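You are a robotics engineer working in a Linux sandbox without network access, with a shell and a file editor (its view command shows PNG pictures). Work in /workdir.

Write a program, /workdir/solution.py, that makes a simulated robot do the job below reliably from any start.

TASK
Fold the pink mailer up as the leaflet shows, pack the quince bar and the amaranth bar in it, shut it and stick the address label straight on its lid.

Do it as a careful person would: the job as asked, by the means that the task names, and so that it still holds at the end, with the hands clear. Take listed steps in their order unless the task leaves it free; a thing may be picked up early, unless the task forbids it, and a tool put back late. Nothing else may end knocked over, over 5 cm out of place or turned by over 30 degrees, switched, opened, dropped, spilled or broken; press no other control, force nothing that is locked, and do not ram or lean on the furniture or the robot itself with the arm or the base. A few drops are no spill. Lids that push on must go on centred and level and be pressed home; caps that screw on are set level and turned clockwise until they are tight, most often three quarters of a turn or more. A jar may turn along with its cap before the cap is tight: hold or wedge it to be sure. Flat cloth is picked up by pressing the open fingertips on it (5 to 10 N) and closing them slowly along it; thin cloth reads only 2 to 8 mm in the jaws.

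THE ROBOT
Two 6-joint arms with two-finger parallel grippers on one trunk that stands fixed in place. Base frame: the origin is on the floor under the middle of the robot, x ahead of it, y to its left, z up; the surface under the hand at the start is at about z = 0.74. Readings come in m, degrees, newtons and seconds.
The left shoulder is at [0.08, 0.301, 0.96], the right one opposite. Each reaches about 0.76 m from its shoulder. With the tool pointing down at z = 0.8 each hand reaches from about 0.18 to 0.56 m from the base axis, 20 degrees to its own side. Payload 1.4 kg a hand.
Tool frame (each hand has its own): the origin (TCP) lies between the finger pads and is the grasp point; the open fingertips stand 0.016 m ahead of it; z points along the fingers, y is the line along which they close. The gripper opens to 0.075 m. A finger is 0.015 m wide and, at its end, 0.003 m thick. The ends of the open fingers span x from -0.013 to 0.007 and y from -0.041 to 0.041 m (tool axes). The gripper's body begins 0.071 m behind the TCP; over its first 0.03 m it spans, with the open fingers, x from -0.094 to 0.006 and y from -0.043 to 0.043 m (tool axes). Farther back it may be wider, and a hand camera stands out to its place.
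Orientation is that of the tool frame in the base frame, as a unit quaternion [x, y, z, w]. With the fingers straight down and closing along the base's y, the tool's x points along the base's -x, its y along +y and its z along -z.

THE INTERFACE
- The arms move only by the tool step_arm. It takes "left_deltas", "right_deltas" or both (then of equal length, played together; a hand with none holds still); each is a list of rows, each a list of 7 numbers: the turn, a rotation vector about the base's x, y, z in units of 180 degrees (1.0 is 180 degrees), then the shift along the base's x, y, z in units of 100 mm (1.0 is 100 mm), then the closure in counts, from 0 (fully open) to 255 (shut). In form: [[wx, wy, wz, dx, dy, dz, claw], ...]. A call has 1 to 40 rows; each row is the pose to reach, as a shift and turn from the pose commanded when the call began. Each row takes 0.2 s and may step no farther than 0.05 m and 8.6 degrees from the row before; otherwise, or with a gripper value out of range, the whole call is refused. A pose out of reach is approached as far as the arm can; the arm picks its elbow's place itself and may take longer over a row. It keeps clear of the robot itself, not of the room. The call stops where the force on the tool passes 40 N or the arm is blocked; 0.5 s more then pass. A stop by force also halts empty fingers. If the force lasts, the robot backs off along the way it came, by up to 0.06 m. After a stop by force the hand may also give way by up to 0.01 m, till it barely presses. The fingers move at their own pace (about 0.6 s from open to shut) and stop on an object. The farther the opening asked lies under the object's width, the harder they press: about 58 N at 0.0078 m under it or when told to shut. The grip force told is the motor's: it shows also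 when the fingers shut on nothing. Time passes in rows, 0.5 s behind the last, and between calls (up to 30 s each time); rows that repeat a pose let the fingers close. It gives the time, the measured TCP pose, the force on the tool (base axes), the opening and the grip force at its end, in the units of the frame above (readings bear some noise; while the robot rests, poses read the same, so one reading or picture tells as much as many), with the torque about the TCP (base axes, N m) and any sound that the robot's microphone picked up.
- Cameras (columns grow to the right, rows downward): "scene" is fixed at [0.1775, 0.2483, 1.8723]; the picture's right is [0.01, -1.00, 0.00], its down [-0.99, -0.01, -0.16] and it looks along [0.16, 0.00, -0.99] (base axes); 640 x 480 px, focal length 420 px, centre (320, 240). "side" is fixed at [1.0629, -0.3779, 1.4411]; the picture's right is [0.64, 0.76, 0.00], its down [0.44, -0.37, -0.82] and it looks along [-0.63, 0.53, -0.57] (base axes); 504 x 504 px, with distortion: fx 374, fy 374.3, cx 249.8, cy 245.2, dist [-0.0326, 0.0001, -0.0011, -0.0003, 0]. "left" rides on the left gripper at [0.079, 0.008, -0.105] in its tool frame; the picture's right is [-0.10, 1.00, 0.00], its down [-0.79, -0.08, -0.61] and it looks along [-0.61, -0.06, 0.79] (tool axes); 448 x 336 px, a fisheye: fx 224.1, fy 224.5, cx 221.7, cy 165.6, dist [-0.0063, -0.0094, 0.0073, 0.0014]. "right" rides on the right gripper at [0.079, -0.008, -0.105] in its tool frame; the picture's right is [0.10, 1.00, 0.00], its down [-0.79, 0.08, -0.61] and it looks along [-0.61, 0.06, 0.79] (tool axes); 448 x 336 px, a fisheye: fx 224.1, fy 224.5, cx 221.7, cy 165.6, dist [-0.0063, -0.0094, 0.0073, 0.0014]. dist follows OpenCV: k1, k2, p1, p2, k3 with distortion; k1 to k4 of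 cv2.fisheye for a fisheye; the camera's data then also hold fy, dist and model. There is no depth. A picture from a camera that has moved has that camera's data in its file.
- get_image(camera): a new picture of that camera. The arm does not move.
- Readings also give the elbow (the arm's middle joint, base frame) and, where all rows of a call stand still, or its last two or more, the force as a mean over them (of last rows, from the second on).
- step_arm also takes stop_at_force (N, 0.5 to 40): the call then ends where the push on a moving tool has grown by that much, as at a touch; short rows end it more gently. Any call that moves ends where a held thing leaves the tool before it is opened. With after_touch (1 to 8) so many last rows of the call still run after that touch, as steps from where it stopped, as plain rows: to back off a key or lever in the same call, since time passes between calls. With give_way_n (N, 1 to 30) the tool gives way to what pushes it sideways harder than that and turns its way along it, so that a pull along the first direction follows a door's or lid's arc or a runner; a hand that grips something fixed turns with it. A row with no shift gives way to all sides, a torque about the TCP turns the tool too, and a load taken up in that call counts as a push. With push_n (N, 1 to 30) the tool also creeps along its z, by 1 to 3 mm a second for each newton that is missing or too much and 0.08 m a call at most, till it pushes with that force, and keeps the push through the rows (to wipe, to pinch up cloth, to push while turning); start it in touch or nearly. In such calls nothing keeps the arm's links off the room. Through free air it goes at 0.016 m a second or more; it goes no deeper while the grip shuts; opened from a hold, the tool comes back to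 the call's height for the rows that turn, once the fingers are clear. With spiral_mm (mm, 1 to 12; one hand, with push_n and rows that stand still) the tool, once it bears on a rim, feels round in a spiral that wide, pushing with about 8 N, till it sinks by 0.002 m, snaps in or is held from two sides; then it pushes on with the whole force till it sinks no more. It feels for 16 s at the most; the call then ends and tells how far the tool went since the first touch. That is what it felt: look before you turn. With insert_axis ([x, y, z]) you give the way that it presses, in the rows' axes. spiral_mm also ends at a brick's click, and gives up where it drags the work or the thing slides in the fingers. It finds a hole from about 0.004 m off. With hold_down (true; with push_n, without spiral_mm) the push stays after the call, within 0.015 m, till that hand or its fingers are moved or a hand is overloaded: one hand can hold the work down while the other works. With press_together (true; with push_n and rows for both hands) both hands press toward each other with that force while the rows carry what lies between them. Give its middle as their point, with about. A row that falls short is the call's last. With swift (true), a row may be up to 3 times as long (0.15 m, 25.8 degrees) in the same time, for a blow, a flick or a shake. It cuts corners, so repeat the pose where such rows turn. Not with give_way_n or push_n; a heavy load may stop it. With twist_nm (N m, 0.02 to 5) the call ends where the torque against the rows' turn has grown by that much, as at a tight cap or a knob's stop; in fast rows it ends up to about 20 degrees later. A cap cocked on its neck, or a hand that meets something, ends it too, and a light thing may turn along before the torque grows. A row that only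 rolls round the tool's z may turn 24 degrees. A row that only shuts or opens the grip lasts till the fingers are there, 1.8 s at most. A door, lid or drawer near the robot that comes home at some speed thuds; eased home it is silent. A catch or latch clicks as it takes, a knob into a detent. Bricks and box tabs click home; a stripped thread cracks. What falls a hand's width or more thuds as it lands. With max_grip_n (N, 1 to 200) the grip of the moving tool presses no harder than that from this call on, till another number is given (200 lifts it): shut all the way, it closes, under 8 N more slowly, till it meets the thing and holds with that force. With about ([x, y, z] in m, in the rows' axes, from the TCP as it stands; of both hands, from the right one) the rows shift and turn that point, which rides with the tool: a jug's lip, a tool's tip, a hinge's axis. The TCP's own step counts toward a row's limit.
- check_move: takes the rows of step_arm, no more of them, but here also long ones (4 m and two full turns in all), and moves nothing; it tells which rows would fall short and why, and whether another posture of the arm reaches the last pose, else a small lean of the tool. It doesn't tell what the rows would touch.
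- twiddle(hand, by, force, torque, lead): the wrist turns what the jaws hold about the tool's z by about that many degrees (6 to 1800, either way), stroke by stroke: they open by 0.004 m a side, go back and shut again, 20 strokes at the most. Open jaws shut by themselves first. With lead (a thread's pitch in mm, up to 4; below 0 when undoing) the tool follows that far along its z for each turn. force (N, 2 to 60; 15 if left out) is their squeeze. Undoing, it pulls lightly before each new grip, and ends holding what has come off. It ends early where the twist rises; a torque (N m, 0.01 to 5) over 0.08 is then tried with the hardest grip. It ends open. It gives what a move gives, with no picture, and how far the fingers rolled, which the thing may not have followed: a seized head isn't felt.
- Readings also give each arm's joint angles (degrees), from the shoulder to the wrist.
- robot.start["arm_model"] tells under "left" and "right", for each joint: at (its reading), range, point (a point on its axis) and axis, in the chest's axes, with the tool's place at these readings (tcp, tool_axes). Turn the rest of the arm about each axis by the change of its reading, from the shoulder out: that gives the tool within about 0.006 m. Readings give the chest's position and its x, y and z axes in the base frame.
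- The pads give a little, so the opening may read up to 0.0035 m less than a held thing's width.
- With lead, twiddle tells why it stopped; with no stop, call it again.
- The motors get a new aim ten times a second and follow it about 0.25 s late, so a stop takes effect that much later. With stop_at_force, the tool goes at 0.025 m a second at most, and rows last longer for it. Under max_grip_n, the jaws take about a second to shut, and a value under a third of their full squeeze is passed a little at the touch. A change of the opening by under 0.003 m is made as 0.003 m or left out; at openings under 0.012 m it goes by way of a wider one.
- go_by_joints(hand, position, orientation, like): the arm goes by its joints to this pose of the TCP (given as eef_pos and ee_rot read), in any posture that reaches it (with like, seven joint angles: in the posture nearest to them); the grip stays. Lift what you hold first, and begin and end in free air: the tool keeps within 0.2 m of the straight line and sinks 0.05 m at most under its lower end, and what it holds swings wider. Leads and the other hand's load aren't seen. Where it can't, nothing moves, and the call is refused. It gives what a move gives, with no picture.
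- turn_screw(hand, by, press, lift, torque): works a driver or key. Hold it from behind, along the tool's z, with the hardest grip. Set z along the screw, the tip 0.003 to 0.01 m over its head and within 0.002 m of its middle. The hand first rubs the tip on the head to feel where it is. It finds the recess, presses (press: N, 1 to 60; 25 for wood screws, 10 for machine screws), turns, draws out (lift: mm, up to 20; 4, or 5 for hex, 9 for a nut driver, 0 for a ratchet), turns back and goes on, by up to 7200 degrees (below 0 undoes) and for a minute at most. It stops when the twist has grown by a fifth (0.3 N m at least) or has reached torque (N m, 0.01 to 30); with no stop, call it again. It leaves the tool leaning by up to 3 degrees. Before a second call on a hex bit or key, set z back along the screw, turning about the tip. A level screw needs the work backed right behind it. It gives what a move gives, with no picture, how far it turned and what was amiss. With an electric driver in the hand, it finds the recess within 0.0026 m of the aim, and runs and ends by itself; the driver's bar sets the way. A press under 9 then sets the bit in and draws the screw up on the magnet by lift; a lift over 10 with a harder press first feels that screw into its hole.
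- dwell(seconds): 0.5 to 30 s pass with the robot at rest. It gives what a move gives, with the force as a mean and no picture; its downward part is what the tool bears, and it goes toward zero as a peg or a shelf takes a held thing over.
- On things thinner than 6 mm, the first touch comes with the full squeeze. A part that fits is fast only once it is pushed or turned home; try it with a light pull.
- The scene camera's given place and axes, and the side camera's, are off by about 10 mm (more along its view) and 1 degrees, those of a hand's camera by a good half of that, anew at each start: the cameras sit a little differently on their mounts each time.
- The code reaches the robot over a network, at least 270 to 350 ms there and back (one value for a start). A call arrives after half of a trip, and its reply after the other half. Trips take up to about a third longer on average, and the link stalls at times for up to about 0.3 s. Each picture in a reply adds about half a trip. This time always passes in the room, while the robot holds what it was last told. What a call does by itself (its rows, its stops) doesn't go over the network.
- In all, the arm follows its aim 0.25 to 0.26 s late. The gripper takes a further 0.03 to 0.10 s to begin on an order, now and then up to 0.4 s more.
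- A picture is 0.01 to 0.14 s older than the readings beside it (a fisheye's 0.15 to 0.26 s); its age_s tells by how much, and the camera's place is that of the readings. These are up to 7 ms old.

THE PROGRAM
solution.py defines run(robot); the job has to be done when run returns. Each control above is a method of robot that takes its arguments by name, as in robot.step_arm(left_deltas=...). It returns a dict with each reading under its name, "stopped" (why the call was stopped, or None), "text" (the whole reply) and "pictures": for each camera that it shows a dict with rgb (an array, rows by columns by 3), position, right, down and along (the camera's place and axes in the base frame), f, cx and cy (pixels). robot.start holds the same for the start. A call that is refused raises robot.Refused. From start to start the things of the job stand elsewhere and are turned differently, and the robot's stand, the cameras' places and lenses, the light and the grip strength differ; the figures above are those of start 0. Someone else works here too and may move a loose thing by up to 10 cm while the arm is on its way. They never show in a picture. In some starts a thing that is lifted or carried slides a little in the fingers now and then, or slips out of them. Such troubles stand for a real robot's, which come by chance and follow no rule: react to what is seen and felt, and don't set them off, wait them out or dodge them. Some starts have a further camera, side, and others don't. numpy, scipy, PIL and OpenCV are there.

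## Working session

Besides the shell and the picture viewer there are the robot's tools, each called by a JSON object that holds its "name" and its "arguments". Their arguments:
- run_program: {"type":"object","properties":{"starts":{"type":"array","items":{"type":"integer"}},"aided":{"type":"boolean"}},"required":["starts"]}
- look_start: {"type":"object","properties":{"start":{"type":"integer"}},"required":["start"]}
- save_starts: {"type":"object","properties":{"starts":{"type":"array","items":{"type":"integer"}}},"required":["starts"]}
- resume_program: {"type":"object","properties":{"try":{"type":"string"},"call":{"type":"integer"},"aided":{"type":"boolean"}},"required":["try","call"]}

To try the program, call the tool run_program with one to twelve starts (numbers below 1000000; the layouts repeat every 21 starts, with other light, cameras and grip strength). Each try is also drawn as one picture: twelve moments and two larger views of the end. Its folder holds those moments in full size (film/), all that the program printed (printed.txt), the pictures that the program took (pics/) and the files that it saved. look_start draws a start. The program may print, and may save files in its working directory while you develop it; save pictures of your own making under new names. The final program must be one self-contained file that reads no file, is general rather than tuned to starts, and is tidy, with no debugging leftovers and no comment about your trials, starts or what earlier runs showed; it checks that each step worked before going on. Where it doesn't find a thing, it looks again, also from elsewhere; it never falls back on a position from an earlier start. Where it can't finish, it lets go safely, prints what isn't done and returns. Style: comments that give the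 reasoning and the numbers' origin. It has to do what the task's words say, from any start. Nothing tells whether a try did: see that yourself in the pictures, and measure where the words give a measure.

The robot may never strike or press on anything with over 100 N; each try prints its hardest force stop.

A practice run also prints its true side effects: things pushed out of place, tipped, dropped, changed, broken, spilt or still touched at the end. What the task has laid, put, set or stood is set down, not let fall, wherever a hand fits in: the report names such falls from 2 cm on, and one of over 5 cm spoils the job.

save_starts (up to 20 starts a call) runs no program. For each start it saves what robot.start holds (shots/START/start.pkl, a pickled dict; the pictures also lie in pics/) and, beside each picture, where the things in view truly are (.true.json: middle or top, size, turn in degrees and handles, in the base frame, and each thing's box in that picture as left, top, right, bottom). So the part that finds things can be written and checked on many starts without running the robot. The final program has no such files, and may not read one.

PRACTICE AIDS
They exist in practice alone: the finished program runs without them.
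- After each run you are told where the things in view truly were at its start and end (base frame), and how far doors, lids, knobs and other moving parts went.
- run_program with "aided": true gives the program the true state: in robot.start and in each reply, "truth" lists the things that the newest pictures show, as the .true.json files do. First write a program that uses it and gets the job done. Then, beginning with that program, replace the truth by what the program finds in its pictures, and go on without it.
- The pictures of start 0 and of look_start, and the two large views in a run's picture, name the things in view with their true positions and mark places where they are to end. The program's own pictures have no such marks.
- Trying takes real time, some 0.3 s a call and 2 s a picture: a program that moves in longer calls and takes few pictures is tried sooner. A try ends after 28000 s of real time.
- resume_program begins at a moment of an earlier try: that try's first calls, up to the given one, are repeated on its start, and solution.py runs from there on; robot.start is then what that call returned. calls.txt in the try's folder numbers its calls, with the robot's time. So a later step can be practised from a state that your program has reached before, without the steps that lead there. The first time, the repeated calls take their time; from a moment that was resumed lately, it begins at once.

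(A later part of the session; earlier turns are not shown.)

View /workdir/tmp/x.png

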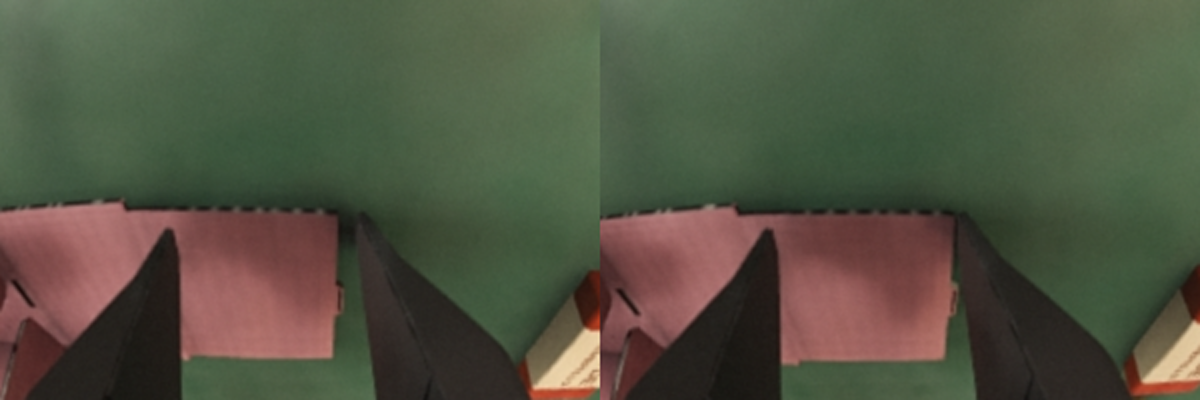

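```bash
cd /workdir; cat cfg.json; cat src/f_fold.py
```

```text
{"try":"129_start111","call":249,"exp":"six"}
    # ------------------------------------------------------------------ ways of touching the mailer

    def pad(self, x, y, z, axes, push=None):
        """With the jaws 60 mm apart, the lower finger's pad at (x, y) and its end z over the table.

        The pads grip card far better than the fingers' backs do, so a pad can lift a flap by its edge.
        """
        to_pad = -np.sign(axes[2, 1]) * axes[:, 1] * 0.03
        return Aim(self.at(x, y, z) + Z * (lowest(axes, 60) + to_pad[2]) - to_pad, axes, 60, push)

    def feel_table(self, hand, aim):
        """How far (mm) over this aim the fingertips meet the table: 3 mm amiss, a pad would miss the card's edge."""
        self.go(hand, aim, Aim(aim.tip - 0.005 * Z, push=-3 * Z), STILL, speed=0.012)
        level = (self.tip(hand) - aim.tip)[2] * 1000 - 0.5
        # It comes off again, or the joints' friction would keep it pressed down and make it stick.
        self.go(hand, Aim(aim.tip + (level + 7) / 1000 * Z, push=ZERO), STILL, speed=0.05)
        return level

    def straddling(self, side, outward, back=30):
        """Tool axes with the jaws across a side wall, leaning back from the lid and out from the box."""
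        return rotation(self.along(0, side) * outward) @ self.tilted(90, back, 270)

    def pin(self, hand, x, y, z=3):
        """Holds the mailer down with the shut fingertips: it is so light that it would slide or tip."""
        self.go(hand, self.to(x, y, z), Aim(push=-17 * Z), speed=0.03)

    def against_wall(self, wall, x, radius, angles, force=4, axes=None, off=4.5):
        """Waypoints on the outside of the front or back wall as it turns through these angles."""
        out = 1 if wall == 'back' else -1
        return [self.to(x, out * (51.5 + radius * c + off * s), 1.5 + radius * s - off * c, axes,
                        push=self.along(0, -out * s, c) * force) for c, s in map(cos_sin, angles)]

    def overfold(self, hand, wall, x, radius):
        """Presses a wall on to about 150 degrees, where its ears meet the side flaps, and lets it set."""
        for angle, force in ((150, 8), (152, 12), (152, 16)):
            self.go(hand, *self.against_wall(wall, x, radius, [angle], force), speed=0.04)
            _, y, z = self.on_box(self.tip(hand))
            out = (y if wall == 'back' else -y) - 51.5
            if np.degrees(np.arctan2(z - 1.5, out) + np.arcsin(4.5 / np.hypot(out, z - 1.5))) > 151:
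                break
        self.wait(7)

    def round_lid(self):
        """The left hand's way from its side to the open box, over the wing if the lid stands between."""
        axes = self.tilted(0, 12, 180)
        way = [self.to(-150, 110, 200, axes), self.to(-140, -25, 195, axes)]
        return way if self.box['yaw'] > -65 else [self.to(-170, -30, 170, axes)]

    def pinch(self, hand, aim, thickness, push=ZERO):
        """Comes down over a wall with the jaws open and shuts them on it."""
        self.go(hand, aim, SHUT, STILL, Aim(push=push), speed=0.08)
        if abs(self.width(hand) - thickness) > 0.35 * thickness + 0.8:
            raise Trouble('the jaws have not closed on the wall')

    def carry(self, station):
        """Takes the open mailer by its front wall to a station, with a new grip where the wrist runs out."""
        station = self.on_table(station)
        for _ in range(5):
            if not self.off_station(station):
                return
            start = self.place()
            places = np.linspace(start, (*station[:2], start[2] + wrap(station[2] - start[2])), 16)
            options = []
            # The right hand has the first choice, as the standing lid is not in its way.
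            for hand, tilt, camera in itertools.product((RIGHT, LEFT), (10, -10, 25, -25, 40), (0, 180)):
                # Leaning back by 3 degrees keeps the wrist off the tuck flap.
                held = (np.array([0.02 * SIGN[hand], -0.0515, 0.048]),
                        rotation(3 * X) @ lean(90 + 90 * SIGN[hand], tilt, camera))
                way = list(itertools.takewhile(lambda pose: self.reachable(hand, *pose) and self.reachable(
                    hand, pose[0] + 0.07 * Z, pose[1], 4), (compose(standing(*place), held) for place in places)))
                options.append((len(way) / (1 if hand == RIGHT else 3), hand, way))
            _, hand, way = max(options, key=lambda option: option[0])
            if len(way) < 2:
                raise Trouble('the front wall is out of reach')
            (tip, axes), (last_tip, last_axes) = way[0], way[-1]
            entry = [Aim(tip + self.along(0.03 * SIGN[hand], -0.04, 0.06), axes, 44)]
            if hand == LEFT:
                entry = self.round_lid() + entry
            self.go(hand, *self.swing(hand, entry[0]), *entry[1:], Aim(tip - 0.035 * axes[:, 2]), speed=0.18)
            self.pinch(hand, Aim(tip), 2.5)
            self.go(hand, *(Aim(tip + 0.005 * Z, axes) for tip, axes in way), Aim(last_tip), speed=0.08)
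            self.box.update(zip(PLACE, places[len(way) - 1]))
            self.go(hand, Aim(gap=36), STILL, Aim(last_tip - 0.035 * last_axes[:, 2]),
                    Aim(last_tip + self.along(0.03 * SIGN[hand], -0.04, 0.06)),
                    *self.round_lid()[::-1] if hand == LEFT else [], speed=0.12)
            self.park()
            self.look()
        raise Trouble('the mailer does not come to its station')

    # ----------------------------------------------------------------- leaflet 2: front and back wall

    def start_folds(self):
        """Gets the front and the back wall off the table, so that a finger fits under them.

        Pushed end on by a pad, base and front wall rise as one strut about the back crease. With a
        finger under the raised front wall, pressing the base down again then breaks the front crease.
        """
        for force in (11, 14, 9, 12):       # the edge may slip off the pad; each try pushes differently
            self.look({'base': (0, 17), 'front': (0, 22), 'back': (0, 17)})
            if self.box['front'] > 13 and self.box['back'] > 10:
                return
            pinning, pushing, inward = self.tilted(-75, 25, 180), self.tilted(90, 10, 180), self.along(0, 1)
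            rest = CARD + lowest(pinning) * 1000
            self.move({LEFT: self.swing(LEFT, self.to(-25, 75, 100, pinning, 0)) + [self.to(-25, 75, rest + 8)],
                       RIGHT: self.swing(RIGHT, self.pad(-30, -130, 90, pushing)) + [self.pad(-30, -130, 6, pushing)]},
                      speed=0.2)
            level = self.feel_table(RIGHT, self.pad(-30, -130, 0, pushing))
            self.move({LEFT: [self.to(-25, 75, rest - 1), Aim(push=-17 * Z)],
                       RIGHT: [self.pad(-30, -130, level, pushing, -9 * Z)]}, speed=0.012)
            # The front edge is 170 mm from the back crease; the pad is aimed 3 mm into it.
            self.move({LEFT: [Aim(push=-17 * Z - 6 * inward)],
                       RIGHT: [self.pad(-30, -115.5, level, pushing, 3 * inward - 9 * Z),
                               Aim(push=force * inward - 9 * Z), Aim(push=force * inward - 2 * Z), STILL]}, speed=0.03)
            # On the way up, the hand leans about the pad's normal to stay within the wrist's range.
            self.go(RIGHT, *(self.pad(-30, 51.5 - 167 * c, level + 167 * s, rotation(-18 * s * inward) @ pushing,
                                      force * (inward * c - Z * s))
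                             for c, s in map(cos_sin, (1, *range(4, 53, 4)))), speed=0.12)
            self.wait(2)
            self.move({LEFT: [Aim(push=-17 * Z)], RIGHT: [RELAX, self.shifted(RIGHT, -0.035 * inward)]}, speed=0.08)
            self.go(RIGHT, self.to(30, -132, 70), self.to(30, -130, 18, self.tilted(86, 40, 180), 0),
                    self.to(30, -88, 18))
            self.go(LEFT, RELAX, self.shifted(LEFT, 0.08 * Z), self.to(45, 12, 85, self.tilted(-70, 25, 180)))
            self.pin(LEFT, 45, 12)
            self.go(RIGHT, *self.against_wall('front', 30, 50, span(25, 48)), speed=0.08)
            self.go(RIGHT, *self.against_wall('front', 30, 50, span(48, 20), 0), self.to(30, -128, 20),
                    self.to(30, -135, 110), speed=0.12)
            self.go(LEFT, RELAX, self.to(30, 30, 110), self.to(10, 150, 160), speed=0.15)
            self.park()
        raise Trouble('the walls do not come off the table')

    def raise_back(self):
        """Works a finger under the lid's far end and in toward the back crease, and folds that over."""
        for _ in range(3):
            self.look({'base': (0, 17), 'front': (22,), 'back': (17, 45, 80)})
            if self.box['back'] > 62:
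                return
            self.move({RIGHT: self.swing(RIGHT, self.to(-40, -110, 135, self.tilted(80, 47, 170), 0))
                       + [self.to(-40, -62, 95), self.to(-40, -36, 14)],
                       LEFT: self.swing(LEFT, self.to(0, 320, 140, self.tilted(-55, 62, 205), 0))
                       + [self.to(0, 300, 28, self.tilted(-68, 66, 195))]}, speed=0.18)
            self.pin(RIGHT, -40, -32, 5)
            self.go(LEFT, self.to(0, 250, 28), *(
                self.against_wall('back', 0, radius, [angle], 200 / radius)[0]
                for angle, radius in ((20, 205), (28, 195), (40, 160), (52, 135), (58, 95), (64, 52))))
            # The hand rears up as the lid comes over, to keep its body off the card.
            steeper = self.tilted(-76, 55, 192)
            self.go(LEFT, *self.against_wall('back', 0, 52, span(68, 85)),
                    *self.against_wall('back', 0, 52, [92], axes=steeper),
                    *self.against_wall('back', 0, 52, [100, *span(108, 135)], axes=self.tilted(-85, 42, 190)),
                    speed=0.08)
            self.overfold(LEFT, 'back', 0, 52)
            self.go(LEFT, *self.against_wall('back', 0, 52, span(135, 100), 0),
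                    *self.against_wall('back', 0, 52, [80], 0, steeper), self.to(10, 130, 45), self.to(10, 160, 80))
            self.move({LEFT: [self.to(-20, 230, 150)],
                       RIGHT: [RELAX, self.to(-40, -45, 50), self.to(-20, -130, 120)]}, speed=0.15)
            self.park()
        raise Trouble('the back wall does not stand')

    def raise_front(self):
        for _ in range(3):
            self.look({'front': (22, 50, 80), 'back': (80,)})
            if self.box['front'] > 62:
                return
            # The left hand comes over the standing lid to hold the base next to the back wall.
            over = [self.to(-80, 140, 255, self.tilted(-35, 30, 160), 0), self.to(-45, 5, 255),
                    self.to(-28, 0, 130, self.tilted(-40, 6, 180))]
            self.move({LEFT: self.swing(LEFT, over[0]) + over[1:] + [self.to(-28, 22, 14)],
                       RIGHT: self.swing(RIGHT, self.to(40, -130, 100, self.tilted(88, 41, 175), 0))
                       + [self.to(40, -127, 14)]}, speed=0.16)
            self.pin(LEFT, -28, 24)
            self.go(RIGHT, self.to(35, -100, 14), *self.against_wall('front', 35, 48, span(25, 133)), speed=0.08)
            self.overfold(RIGHT, 'front', 35, 48)
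            self.go(RIGHT, *self.against_wall('front', 35, 48, span(133, 70), 0), self.to(35, -110, 50),
                    self.to(35, -130, 120))
            self.go(LEFT, RELAX, self.to(-28, 10, 100), over[2], over[1]._replace(axes=over[0].axes), over[0],
                    speed=0.15)
            self.park()
        raise Trouble('the front wall does not stand')

    # -------------------------------------------------------------------------------- leaflet 3: ears

    def turn_in_ears(self, hand):
        """Folds this hand's two ears over and lets them set, while the other hand pins the base."""
        side, other = SIGN[hand], OTHER[hand]

        def against_ear(wall, angle, off=4.5, force=3):
            # Past 100 degrees, the ear's push leans its wall out again, to about 63 degrees.
            lean_out = self.box[wall] + (63 - self.box[wall]) * np.clip(angle / 40 - 2.5, 0, 1)
            ear = f'{hand} {wall} ear'
            origin, axes = panel_poses({**self.box, ear: angle, wall: lean_out})[ear]
            azimuth = 180 - 30 * np.clip(angle / 110, 0, 1)
            return Aim(origin + axes @ (side * 121, 72 if wall == 'back' else -72, -off) / 1000,
                       self.tilted(azimuth, 48, azimuth + 90, side), push=axes[:, 2] * force)

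        def backed(aim, distance):
            return Aim(aim.tip - distance * aim.axes[:, 2], aim.axes)

        self.move({other: self.swing(other, self.to(-55 * side, -50, 130, self.straddling(-side, 8, 20), 0))
                   + [self.to(-38 * side, -14, 14)],
                   hand: self.swing(hand, self.to(170 * side, -92, 100, self.tilted(180, 48, 270, side), 0))},
                  speed=0.2)
        self.pin(other, -36 * side, -12)
        for wall, farthest in (('front', 140), ('back', 154)):
            start, end = against_ear(wall, 0, 30, 0), against_ear(wall, 60, 10, 0)
            if wall == 'back':
                self.go(hand, self.to(190 * side, -20, 60), self.to(180 * side, 92, 60, start.axes), speed=0.15)
            self.go(hand, backed(start, 0.04), start, speed=0.15)
            self.go(hand, *(against_ear(wall, angle) for angle in span(0, farthest, 12)), speed=0.08)
            self.wait(5)
            self.go(hand, *(against_ear(wall, angle, force=0) for angle in span(farthest, 80, 15)),
                    Aim(end.tip), Aim(backed(end, 0.05).tip))
            self.box.update({f'{hand} {wall} ear': 88, wall: 68})

    def square_back(self, hand):
        """Sets the back wall upright again: leaning over 8 degrees, its ear blocks the side wall."""
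        side = SIGN[hand]
        high, flat = self.tilted(180, 48, 270, side), self.tilted(180, 60, 270, side)
        # The finger comes in low, under the wing.
        self.go(hand, self.to(185 * side, 40, 75, high, 0), self.to(165 * side, 84, 40, flat),
                self.to(130 * side, 84, 26), self.to(78 * side, 84, 25), speed=0.15)
        self.go(hand, *self.against_wall('back', 78 * side, 28, (65, 80, 94)), speed=0.05)
        self.go(hand, self.to(78 * side, 72, 25, push=ZERO), self.to(130 * side, 76, 26), self.to(165 * side, 84, 40),
                self.to(185 * side, 40, 85, high), speed=0.15)
        self.box['back'] = 86

    def square_front(self, hand):
        side = SIGN[hand]
        self.go(hand, self.to(185 * side, -20, 75), self.to(150 * side, -85, 60, self.tilted(176, 48, 268, side)),
                self.to(80 * side, -85, 38), speed=0.15)
        self.go(hand, *self.against_wall('front', 80 * side, 40, (70, 80, 94), 3, off=10), speed=0.05)
        self.go(hand, *self.against_wall('front', 80 * side, 40, [70], 0, off=10), self.to(80 * side, -85, 38),
                self.to(170 * side, -85, 75), speed=0.15)
        self.box['front'] = 86

    def fold_ears(self):
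        self.look({'front': (78,), 'back': (78,)})
        self.carry(FOR_SIDES)
        self.turn_in_ears(RIGHT)
        self.go(LEFT, RELAX, self.to(-55, -50, 130), speed=0.15)
        self.turn_in_ears(LEFT)
        self.square_back(LEFT)
        self.square_front(LEFT)
        self.move({LEFT: [self.to(-190, -70, 130)],
                   RIGHT: [RELAX, self.to(55, -50, 130), self.to(190, -50, 140)]}, speed=0.15)
        self.park()
        self.look()
        for hand, side in SIGN.items():
            # From over the side flap, an ear that has not turned in stands out against the table.
            ears = {f'{hand} {wall} ear': (0, 88) for wall in ('front', 'back')}
            self.look_closely(hand, self.to(100 * side, -20, 150, self.tilted(170, 10, 0, side), 0), ears)
            if min(self.box[ear] for ear in ears) < 25:
                raise Trouble(f'a {hand} ear has not stayed folded')
            self.box.update(dict.fromkeys(ears, 88))

    # ------------------------------------------------------------------- leaflet 4 and 5: side walls

    def lift_side_flap(self, hand):
        """Breaks the flap's creases with a pad on its edge, so that its end stays off the table."""
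        side, other = SIGN[hand], OTHER[hand]
        axes, level = self.straddling(side, 6, 15), 0

        def edge(x, z, inward=0, down=0):
            return self.pad(side * x, -30, level + z, axes, self.along(-side * inward, 0, -down))

        # Pushed end on with 6 N, the 68 mm inner wall rises about the double crease at x = 160.
        holding = self.aim[other].push
        flat = {**self.box, f'{hand} outer': 0, f'{hand} top': 0, f'{hand} inner': 0}
        arc = ((3, 6), (10, 6), (17, 5), (25, 4), (35, 4), (45, 3), (55, 3), (64, 3))
        self.go(hand, *self.swing(hand, edge(240, 90)), edge(240, 6), speed=0.2)
        level = self.feel_table(hand, edge(240, 0))
        # Out here the arm is stiff, 2.5 N a millimetre. Pressed down with over 20 N, the pad would stick to the table.
        self.go(hand, edge(240, 0), edge(240, 0, 0, 5), STILL, STILL, speed=0.02)
        level += max(self.reply[f'{hand}_wrist_force'][2] - 13, 0) / 2.5
        for more, down in ((0, 5), (3, 5), (2, 8), (5, 3)):     # the pad may stick short of the edge, or ride over it
            self.go(hand, edge(240, 6), edge(240, 0), edge(240, 0, 0, down), speed=0.02)
            self.move({hand: [edge(228, 0, 3, down), edge(228, 0, 6 + more, down), edge(228, 0, 6 + more, 2), STILL],
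                       other: [Aim(push=holding + self.along(3 * side, 0))]}, speed=0.03)
            self.go(hand, *(edge(160 + 68 * c, 68 * s, (force + more * c ** 4) * c, force * s)
                            for angle, force in arc for c, s in [cos_sin(angle)]), speed=0.05)
            self.wait(4)
            picture = self.picture(hand)
            picture.mind_table(self.table)
            self.move({hand: [edge(238, 55)], other: [Aim(push=holding)]})
            if picture.misfit({**flat, f'{hand} top': 35, f'{hand} inner': 17}) < picture.misfit(flat):
                break
        else:
            raise Trouble(f'the {hand} side flap does not come off the table')
        # The pad then gets under the raised end and pushes on, which breaks the crease at the base too.
        self.go(hand, edge(240, 5), speed=0.15)
        self.go(hand, *(edge(x, z, 2) for x, z in (
            (222, 5), (212, 13), (200, 29), (188, 48), (160, 72), (130, 90), (95, 100))), speed=0.06)
        self.wait(3)
        self.go(hand, edge(140, 90), edge(215, 80), edge(225, 125), speed=0.12)

    def roll_side(self, hand, standing_push=0):
        """The outer finger stands the wall up, and the inner one rolls the inner wall over the ears.

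        A flap that is curled already needs a push to stand, or its inner wall comes down on the ears.
        """
        side = SIGN[hand]

        def inner_finger(x, z, outward, gap, inward=0, down=0):
            c, s = cos_sin(outward)
            return self.to(side * (x + gap / 2 * c), -14, z - gap / 2 * s, self.straddling(side, outward), gap,
                           self.along(-side * inward, 0, -down))

        def on_inner_wall(angle, radius, outward, gap):
            c, s = cos_sin(angle)           # over the horizontal, about the wall's top at (86, 69)
            return inner_finger(86 - radius * c + 3 * s, 69 + radius * s + 3 * c, outward, gap,
                                4 * s + standing_push * (angle > -20), 4 * c)

        self.go(hand, inner_finger(228, 120, 36, 0), inner_finger(220, 54, 36, 0), inner_finger(185, 48, 48, 0),
                speed=0.12)
        self.go(hand, *(inner_finger(*step, 1) for step in (
            (165, 52, 48, 0), (150, 64, 48, 15), (132, 76, 48, 35), (110, 82, 50, 50), (85, 84, 50, 50))), speed=0.06)
        self.go(hand, inner_finger(62, 84, 50, 52, 3 + standing_push, 1), on_inner_wall(20, 42, 45, 68), speed=0.06)
        for steps in (((0, 42, 32, 58), (-15, 42, 24, 52), (-30, 42, 15, 46)), ((-45, 42, 8, 38), (-58, 44, 0, 32))):
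            self.go(hand, *(on_inner_wall(*step) for step in steps), speed=0.06)

    def seat_side(self, hand):
        """Squeezes the double wall flat and drags its tab down into the slot, where it clicks."""
        side = SIGN[hand]
        self.go(hand, self.to(77 * side, -8, 30, self.straddling(side, 0), 34, ZERO), speed=0.05)
        for grip in (12, 18, 15):
            # A tab that is not yet over its slot stands firm and stops the arm; the wall may also slip.
            with suppress(Trouble):
                # A hard squeeze low down takes the tab over the floor; three plies of card read 8.5 mm.
                self.go(hand, self.to(77 * side, -8, 16), self.to(84 * side, -8, 17, gap=0), STILL, STILL,
                        speed=0.03, max_grip_n=200)
                if not 6 < self.width(hand) < 12:
                    break
                self.go(hand, Aim(gap=22), STILL, self.to(83 * side, -8, 28), speed=0.03)
                self.go(hand, self.to(84 * side, -8, 28, gap=0), STILL, STILL, STILL, max_grip_n=grip)
                self.go(hand, self.to(84 * side, -8, 20, push=-12 * Z), STILL, speed=0.008, stop_at_force=30)
            self.go(hand, self.to(84 * side, -8, 22, gap=24, push=ZERO), speed=0.05, max_grip_n=200)
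            if 'click' in self.heard:       # it may come only as the jaws let go
                break
        self.go(hand, Aim(gap=28, push=ZERO), self.to(85 * side, -40, 90), max_grip_n=200)
        if 'click' not in self.heard:
            raise Trouble(f'the tab of the {hand} wall has not clicked home')

    def fold_side(self, hand):
        side, other = SIGN[hand], OTHER[hand]
        folds = {f'{hand} outer': (0, 30, 55, 90), f'{hand} top': (0, 40, 85), f'{hand} inner': (0, 50, 95)}
        self.look(folds | {'back': (82,)})
        outer, *others = (self.box[fold] for fold in folds)
        self.carry(FOR_SIDES)
        # A fingertip on the base would not withstand the side pushes; a pinch of the front wall does.
        self.go(other, *self.swing(other, self.to(-60 * side, -62, 125, self.tilted(0, 46, 180, side), 44)),
                self.to(-38 * side, -54, 85), speed=0.2)
        self.pinch(other, self.to(-38 * side, -52, 50), 2.5, -12 * Z)
        if outer > 75 or 'click' in self.heard:     # the wall stands only if it is rolled in
            self.go(hand, *self.swing(hand, self.to(85 * side, -25, 115, self.straddling(side, 0), 44)),
                    self.to(80 * side, -14, 85), speed=0.15)
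        elif outer < 15 or outer + sum(others) < 40:
            self.lift_side_flap(hand)
            self.roll_side(hand)
        else:                                       # it has sprung out again
            self.go(hand, *self.swing(hand, self.to(190 * side, -30, 115, self.straddling(side, 30), 0)), speed=0.2)
            self.square_back(hand)
            self.go(hand, self.to(215 * side, 0, 115), speed=0.12)
            self.roll_side(hand, 5)
        if 'click' not in self.heard:
            self.seat_side(hand)
        self.box.update(dict.fromkeys((*folds, f'{hand} front ear', f'{hand} back ear'), 90), front=89, back=89)
        # The tab clicks 8 degrees short of square; a press on the wall's top takes it all the way down.
        self.go(hand, self.to(84 * side, -6, 84, gap=0), STILL)
        self.go(hand, self.to(83 * side, -4, 72), Aim(push=-13 * Z), STILL, RELAX, self.to(85 * side, -10, 92),
                speed=0.03)
        self.go(hand, self.to(130 * side, -40, 130), self.to(190 * side, -35, 140, self.straddling(side, 15, 15)),
                speed=0.15)
        self.go(other, RELAX, Aim(gap=36), STILL, self.to(-38 * side, -54, 85), self.to(-90 * side, -62, 125),
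                self.to(-180 * side, -50, 140, self.tilted(0, 20, 180, side)), speed=0.15)
        self.park()
        self.heard = ''                     # the next click is the other wall's
```

```bash
cd /workdir; cat src/b_mailer.py; cat src/d_arms.py
```

```text
# -------------------------------------------------------------------------------------- the mailer

# The blank as measured in hand-camera pictures, in mm from the middle of the base: x toward the
# right side wall, y toward the lid. A mailer's state is a dict with the base's x, y and yaw and with
# the fold angle of each panel that is not flat. The base has an angle too: while the back crease is
# only slightly bent, the lid's side may outweigh the base and rock it off the table.
CARD = 3
PLACE = ('x', 'y', 'yaw')
Panel = namedtuple('Panel', 'parent hinge axis outline')


def describe_blank():
    def both_halves(half):
        return half + [(-x, y) for x, y in half[::-1] if x]

    panels = {
        'base': Panel(None, (0, 51.5), -X, both_halves([(88.3, -51.5), (88.3, 51.5)])),
        'front': Panel('base', (0, -51.5), -X, both_halves(
            [(0, -107.7), (5.5, -109.2), (9.5, -113.2), (11, -118.7), (85, -118.7), (85, -51.5)])),
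        'back': Panel('base', (0, 51.5), X, both_halves([(85, 51.5), (85, 119.4)])),
        'lid': Panel('back', (0, 119.4), X, both_halves([(77, 119.4), (77, 218.9)])),
        'tuck': Panel('lid', (0, 218.9), X, both_halves(
            [(73, 218.9), (73, 260), (70.3, 270), (63, 277.3), (53, 280)]))}
    ear = [(85, 54), (128, 54.5), (131.8, 58), (131.8, 101.5), (106, 115.5), (85, 117)]
    wing = [(77, 120.5), (88, 121.5), (98, 125), (115, 138), (127, 151), (136, 162), (136, 190), (77, 211.5)]
    for side, s in SIGN.items():
        for name, parent, outline in (
                ('outer', 'base', [(88.3, -53), (156.4, -53), (156.4, 53), (88.3, 53)]),
                ('top', f'{side} outer', [(156.4, -48), (163, -48), (163, 48), (156.4, 48)]),
                ('inner', f'{side} top', [(163, -48), (228.2, -46), (228.2, 46), (163, 48)]),
                ('front ear', 'front', [(x, -y) for x, y in ear]), ('back ear', 'back', ear),
                ('wing', 'lid', wing)):
            panels[f'{side} {name}'] = Panel(parent, (s * outline[0][0], 0), -s * Y,
                                             [(s * x, y) for x, y in outline])
    return panels


def rim_points(outline):
    """Points 6 mm apart along an outline, anticlockwise, and its direction at each."""
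    corners = np.c_[outline, np.zeros(len(outline))] / 1000
    if np.cross(corners, np.roll(corners, -1, 0)).sum() < 0:
        corners = corners[::-1]
    points, directions = [], []
    for a, b in zip(corners, np.roll(corners, -1, 0)):
        length = np.linalg.norm(b - a)
        count = max(1, round(length / 0.006))
        points += [a + (b - a) * (k + 0.5) / count for k in range(count)]
        directions += [(b - a) / length] * count
    return np.array(points), np.array(directions)


PANELS = describe_blank()
RIMS = {name: rim_points(panel.outline) for name, panel in PANELS.items()}


def box_pose(state):
    return standing(*(state[key] for key in PLACE))


def panel_poses(state):
    """For each panel, the pose that takes a point of the flat blank to its place in the room."""
    poses = {None: compose(box_pose(state), (Z * CARD / 2000, np.eye(3)))}
    for name, panel in PANELS.items():
        hinge = np.array([*panel.hinge, 0]) / 1000
        fold = rotation(panel.axis * state[name]) if state.get(name) else np.eye(3)
        poses[name] = compose(poses[panel.parent], (hinge - fold @ hinge, fold))
    del poses[None]
    return poses


def faces(state):
    """Both faces of all panels as polygons, with corners at most 12 mm apart to follow a fisheye."""
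    polygons = []
    for name, (origin, axes) in panel_poses(state).items():
        corners = np.c_[PANELS[name].outline, np.zeros(len(PANELS[name].outline))]
        points = np.concatenate([np.linspace(a, b, int(np.linalg.norm(b - a) / 12) + 1, endpoint=False)
                                 for a, b in zip(corners, np.roll(corners, -1, 0))])
        polygons += [(points + Z * z) / 1000 @ axes.T + origin for z in (-CARD / 2, CARD / 2)]
    return polygons


def lid_outside(lid, radius, tuck=None, off=4.5):
    """(y, z) just outside the lid or, given its angle, the tuck flap; and the direction that folds it."""
    def up(angle):
        return np.array([-cos_sin(angle)[1], cos_sin(angle)[0]])

    hinge, angle = np.array([52, 69.5]), lid
    if tuck is not None:
        hinge, angle = hinge + 99.5 * up(lid), lid + tuck
    return hinge + radius * up(angle) - off * up(angle + 90), up(angle + 90)


# ------------------------------------------------------------------------------------- calibration

# An arm's errors: six joint offsets (degrees), the sag of joints 2 to 5 (degrees per N m), the shift of
# its shoulder (mm) and, last, the nudge of its camera on the mount. The doubts follow the stated few
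# degrees and millimetres.
USUAL_ERRORS = np.r_[0, 0, -1, 0, 0, 0, 0, 0.3, 0.2, 0.2, np.zeros(9)]
ARM_DOUBT = np.r_[0.7, 0.9, 1.6, 2, 1.5, 2.8, 0.05, 0.08, 0.3, 0.3, 9, 5, 6, 6, 6, 7, 0.6, 0.6, 0.6]
SCENE_DOUBT = np.array([12, 12, 18, 1, 1, 1])
OPEN_TIPS = block((6,), (-39, 39))          # the open fingers' corners on the camera's side
View = namedtuple('View', 'camera picture stand on_blank weight')


def error_basis(hand, pose):
    """How each joint offset, each sag and the shoulder's shift nudge the fingertips at this pose."""
    lines, points, (tip, axes) = links(hand, joints(hand, *pose))
    jacobian = np.vstack([np.cross(lines, tip - points).T * np.radians(1000), lines.T])
    # Rough masses (kg) and centres of the links beyond each joint; the fitted sags take up the scale.
    masses = [(1.47, (points[1] + points[2]) / 2), (0.98, (points[2] + points[3]) / 2),
              (0.47, (points[3] + points[4]) / 2), (0.4, points[4] + 0.02 * axes[:, 2]),
              (0.7, points[4] + 0.085 * axes[:, 2])]
    torques = [lines[k] @ sum(np.cross(centre - points[k], -9.81 * mass * Z) for mass, centre in masses[k - 1:])
               for k in range(1, 5)]
    return np.hstack([jacobian, jacobian[:, 1:5] * torques, np.eye(6, 3)])


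class Calibration:
    """The errors of both arms and all three cameras, fitted to pictures of the flat blank."""

    def __init__(self):
        self.errors = {LEFT: USUAL_ERRORS, RIGHT: USUAL_ERRORS, 'scene': np.zeros(6)}
        self.views = []
        self.stands = []                    # the places (mm, mm, degrees) where the blank was viewed

    def true(self, hand, reading):
        return nudged(reading, error_basis(hand, reading) @ self.errors[hand][:-6])

    def reading(self, hand, pose):
        reading = pose
        for _ in range(2):
            reading = nudged(reading, apart(pose, self.true(hand, reading)))
        return reading

    @staticmethod
    def camera_pose(picture, errors):
        if picture.basis is None:
            return nudged(picture.told, errors)
        return compose(nudged(picture.reading, picture.basis @ errors[:-6]), nudged(picture.mount, errors[-6:]))

    def view(self, camera, picture, state):
        """Where this picture was taken from, as seen from the blank; None if it doesn't show that."""
        found = picture.find_mailer(state, 0.15, 15)
        state = dict(zip(PLACE, found))
        fit = fit_camera(picture, state) if found.score > 0.15 else None
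        if fit is None:
            return None
        pose, covariance = fit
        if camera in HANDS:                 # friction in the joints leaves this much unexplained
            covariance = covariance + np.diag([1.2, 1.2, 1.2, 0.18, 0.18, 0.18]) ** 2
        return View(camera, picture, len(self.stands), compose(inverse(box_pose(state)), pose),
                    np.linalg.cholesky(np.linalg.inv(covariance)).T)

    def add(self, views, state):
        """Fits all errors anew, with these views of the blank at one more stand; gives its place."""
        self.views += views
        self.stands.append([state['x'] * 1000, state['y'] * 1000, state['yaw']])
        # The fingertips in the hand's own pictures tie its camera to the point that does the work.
        tips = {}
        for hand in HANDS:
            pictures = [view.picture for view in self.views if view.camera == hand]
            tips[hand] = pictures[0], find_fingertips(pictures, pictures[0].project(OPEN_TIPS, pictures[0].mount))

        def unpack(x):
            *errors, stands = np.split(x, np.cumsum([len(errors) for errors in self.errors.values()]))
            return dict(zip(self.errors, errors)), stands.reshape(-1, 3)

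        def residuals(x):
            errors, stands = unpack(x)
            blanks = [standing(x / 1000, y / 1000, yaw) for x, y, yaw in stands]
            parts = [view.weight @ apart(self.camera_pose(view.picture, errors[view.camera]),
                                         compose(blanks[view.stand], view.on_blank)) for view in self.views]
            for hand, (picture, pixels) in tips.items():
                parts += [(picture.project(OPEN_TIPS, nudged(picture.mount, errors[hand][-6:])) - pixels).ravel(),
                          (errors[hand] - USUAL_ERRORS) / ARM_DOUBT]
            return np.concatenate(parts + [errors['scene'] / SCENE_DOUBT])

        x = np.concatenate([*self.errors.values(), *self.stands])
        self.errors, stands = unpack(least_squares(residuals, x, 2.5, 4)[0])
        self.stands = list(stands)
        return dict(zip(PLACE, stands[-1] / (1000, 1000, 1)))


# ------------------------------------------------------------------------------------------ motion

# A waypoint: the fingertips' true place, the tool's axes, the jaws' gap (mm) and the force (N) that
# the fingertips are to exert there. What is left out stays as it was.
Aim = namedtuple('Aim', 'tip axes gap push', defaults=(None,) * 4)
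STILL, RELAX, SHUT = Aim(), Aim(push=ZERO), Aim(gap=0)
OPEN = 75


class Arms:
    """Moves the fingertips to true places, with a force where one is asked for."""

    def __init__(self, robot):
        self.robot = robot
        self.reply = robot.start
        self.calibration = Calibration()
        self.heard = ''
        self.sent, self.aim = {}, {}
        for hand in HANDS:
            self.take_up(hand, min(self.width(hand), OPEN))

    def width(self, hand):
        return self.reply[f'{hand}_width'] * 1000

    def reading(self, hand):
        axes = Rotation.from_quat(self.reply[f'{hand}_ee_rot']).as_matrix()
        return self.reply[f'{hand}_eef_pos'] + axes @ TIP, axes

    def tip(self, hand):
        return self.calibration.true(hand, self.reading(hand))[0]

    def take_up(self, hand, gap):
        """Goes on from where the hand is: after a stop, the robot's command is its measured pose."""
        self.sent[hand] = self.reading(hand)
        self.aim[hand] = Aim(*self.calibration.true(hand, self.sent[hand]), gap, ZERO)

    def picture(self, camera):
        picture = Picture(self.robot.get_image(camera=camera)['pictures'][camera])
        if camera in HANDS:
            picture.reading = self.reading(camera)
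            picture.basis = error_basis(camera, picture.reading)
            picture.mount = compose(inverse(picture.reading), picture.told)
        picture.pose = self.calibration.camera_pose(picture, self.calibration.errors[camera])
        return picture

    def note(self, reply):
        self.reply = reply
        self.heard += str(reply.get('heard', ''))

    def wait(self, seconds):
        self.note(self.robot.dwell(seconds=seconds))

    def reachable(self, hand, tip, axes, spare=10):
        # The limits hold for the pose as it is commanded; the first test only saves time.
        return (in_range(hand, tip, axes, spare - 6)
                and in_range(hand, *self.calibration.reading(hand, (tip, axes)), spare))

    def leaning(self, hand, tip, axes, spare=8):
        """These axes with no more lean than the arm needs at that place; None if no lean will do."""
        return next((axes for axes in leans(hand, tip, axes, 36) if self.reachable(hand, tip, axes, spare)), None)

    def command(self, hand, aim):
        """The pose to command: the joints are springs, so a force is asked for by aiming beyond."""
        tip, axes = self.calibration.reading(hand, aim[:2])
        if aim.push.any():
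            angles = joints(hand, tip, axes)
            lines, points, _ = links(hand, angles)
            tip, axes = links(hand, angles + np.degrees(np.cross(lines, tip - points) @ aim.push / STIFFNESS))[2]
        # At the end of the arm's reach, a few degrees of lean do less harm than falling short.
        return tip, next((axes for axes in leans(hand, tip, axes, 12) if in_range(hand, tip, axes, 1)), axes)

    def rows(self, hand, aims, speed):
        """Cuts the way through these waypoints into rows of 0.2 s; gives them and the last waypoint."""
        def between(a, b, count):
            turn = rotation_vector(b[1] @ a[1].T)
            return [(a[0] + (b[0] - a[0]) * t, rotation(turn * t) @ a[1], t) for t in np.arange(1, count + 1) / count]

        def tcp(pose):
            return pose[0] - pose[1] @ TIP, pose[1]

        last, sent, rows = self.aim[hand], tcp(self.sent[hand]), []
        for aim in aims:
            aim = Aim(*(old if new is None else new for old, new in zip(last, aim)))
            shift, turn = np.linalg.norm(apart(aim, last).reshape(2, 3), axis=1)
            count = max(shift / (speed * 200), turn / 8, abs(aim.gap - last.gap) / 18.8,
                        np.linalg.norm(aim.push - last.push) / 3, 1)
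            for tip, axes, t in between(last, aim, int(np.ceil(count - 1e-6))):
                pose = tcp(self.command(hand, Aim(tip, axes, push=last.push + (aim.push - last.push) * t)))
                claw = round(255 * (1 - np.clip(last.gap + (aim.gap - last.gap) * t, 0, OPEN) / OPEN))
                # A row may step 50 mm and 8.6 degrees at the most.
                pieces = int((np.linalg.norm(apart(pose, sent).reshape(2, 3), axis=1) / (49, 8.5)).max()) + 1
                rows += [(place, axes, claw) for place, axes, _ in between(sent, pose, pieces)]
                sent = pose
            last = aim
        return rows, last

    def move(self, paths, speed=0.1, **options):
        """Moves each hand in `paths` through its waypoints; the one with the shorter way waits at its end."""
        plans = {hand: self.rows(hand, aims, speed) for hand, aims in paths.items()}
        count = max(len(rows) for rows, _ in plans.values())
        for first in range(0, count, 40):
            deltas, ends = {}, {}
            for hand, (rows, _) in plans.items():
                rows = (rows + rows[-1:] * count)[first:min(first + 40, count)]
                tip, axes = self.sent[hand]
                deltas[f'{hand}_deltas'] = [
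                    [*(rotation_vector(row[1] @ axes.T) / 180).tolist(),
                     *((row[0] - tip + axes @ TIP) * 10).tolist(), int(row[2])] for row in rows]
                ends[hand] = rows[-1][0] + rows[-1][1] @ TIP, rows[-1][1]
            try:
                self.note(self.robot.step_arm(**deltas, **options))
            except self.robot.Refused as refusal:
                for hand in paths:
                    self.aim[hand] = Aim(*self.calibration.true(hand, self.sent[hand]), self.aim[hand].gap, ZERO)
                raise Trouble(f'a move was refused: {refusal}')
            self.sent.update(ends)
            if self.reply['stopped'] or 'out of reach' in self.reply['text']:
                for hand in HANDS if self.reply['stopped'] else paths:
                    self.take_up(hand, self.width(hand) if hand in paths else self.aim[hand].gap)
                raise Trouble(self.reply['stopped'] or 'a pose was out of reach')
        self.aim.update({hand: last for hand, (_, last) in plans.items()})

    def go(self, hand, *aims, **options):
        self.move({hand: aims}, **options)

    def shifted(self, hand, by, **changes):
        return Aim(self.aim[hand].tip + by, **changes)

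    def raised(self, hand, aim, by):
        """An aim shifted by this vector, where the wrist may need more lean."""
        axes = self.leaning(hand, aim.tip + by, aim.axes, 5)
        return Aim(aim.tip + by, aim.axes if axes is None else axes, aim.gap)

    def swing(self, hand, aim):
        """Waypoints to an aim along which all joints turn evenly, never under the straight line."""
        start = self.aim[hand]
        first, last = joints(hand, *start[:2]), joints(hand, *aim[:2])
        count = int((np.linalg.norm(apart(aim, start).reshape(2, 3), axis=1) / (35, 6.5)).max()) + 1
        way = []
        for t in np.arange(1, count) / count:
            tip, axes = links(hand, first + (last - first) * t)[2]
            tip[2] = max(tip[2], start.tip[2] + (aim.tip[2] - start.tip[2]) * t)
            way.append(Aim(tip, axes, aim.gap))
        return way + [aim]

    def park(self, *hands, out=60):
        """Swings the hands out to their sides, where they hide nothing from the scene camera."""
        paths = {}
        for hand in hands or HANDS:
            turn = -out * SIGN[hand]
            tip = shoulder(hand) + 0.285 * toward(turn) - 0.01 * Z
            if np.linalg.norm(self.aim[hand].tip - tip) > 0.005:
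                paths[hand] = self.swing(hand, Aim(tip, lean(turn, 5, turn + 180)))
        if paths:
            self.move(paths, speed=0.24)

    def settle(self, hand):
        """After a row that fell short, the robot's command is not known; going by joints sets it anew."""
        tip, axes = self.sent[hand]
        try:
            self.note(self.robot.go_by_joints(hand=hand, position=(tip - axes @ TIP).tolist(),
                                              orientation=Rotation.from_matrix(axes).as_quat().tolist()))
        except self.robot.Refused as refusal:
            raise Trouble(f'a move was refused: {refusal}')
```

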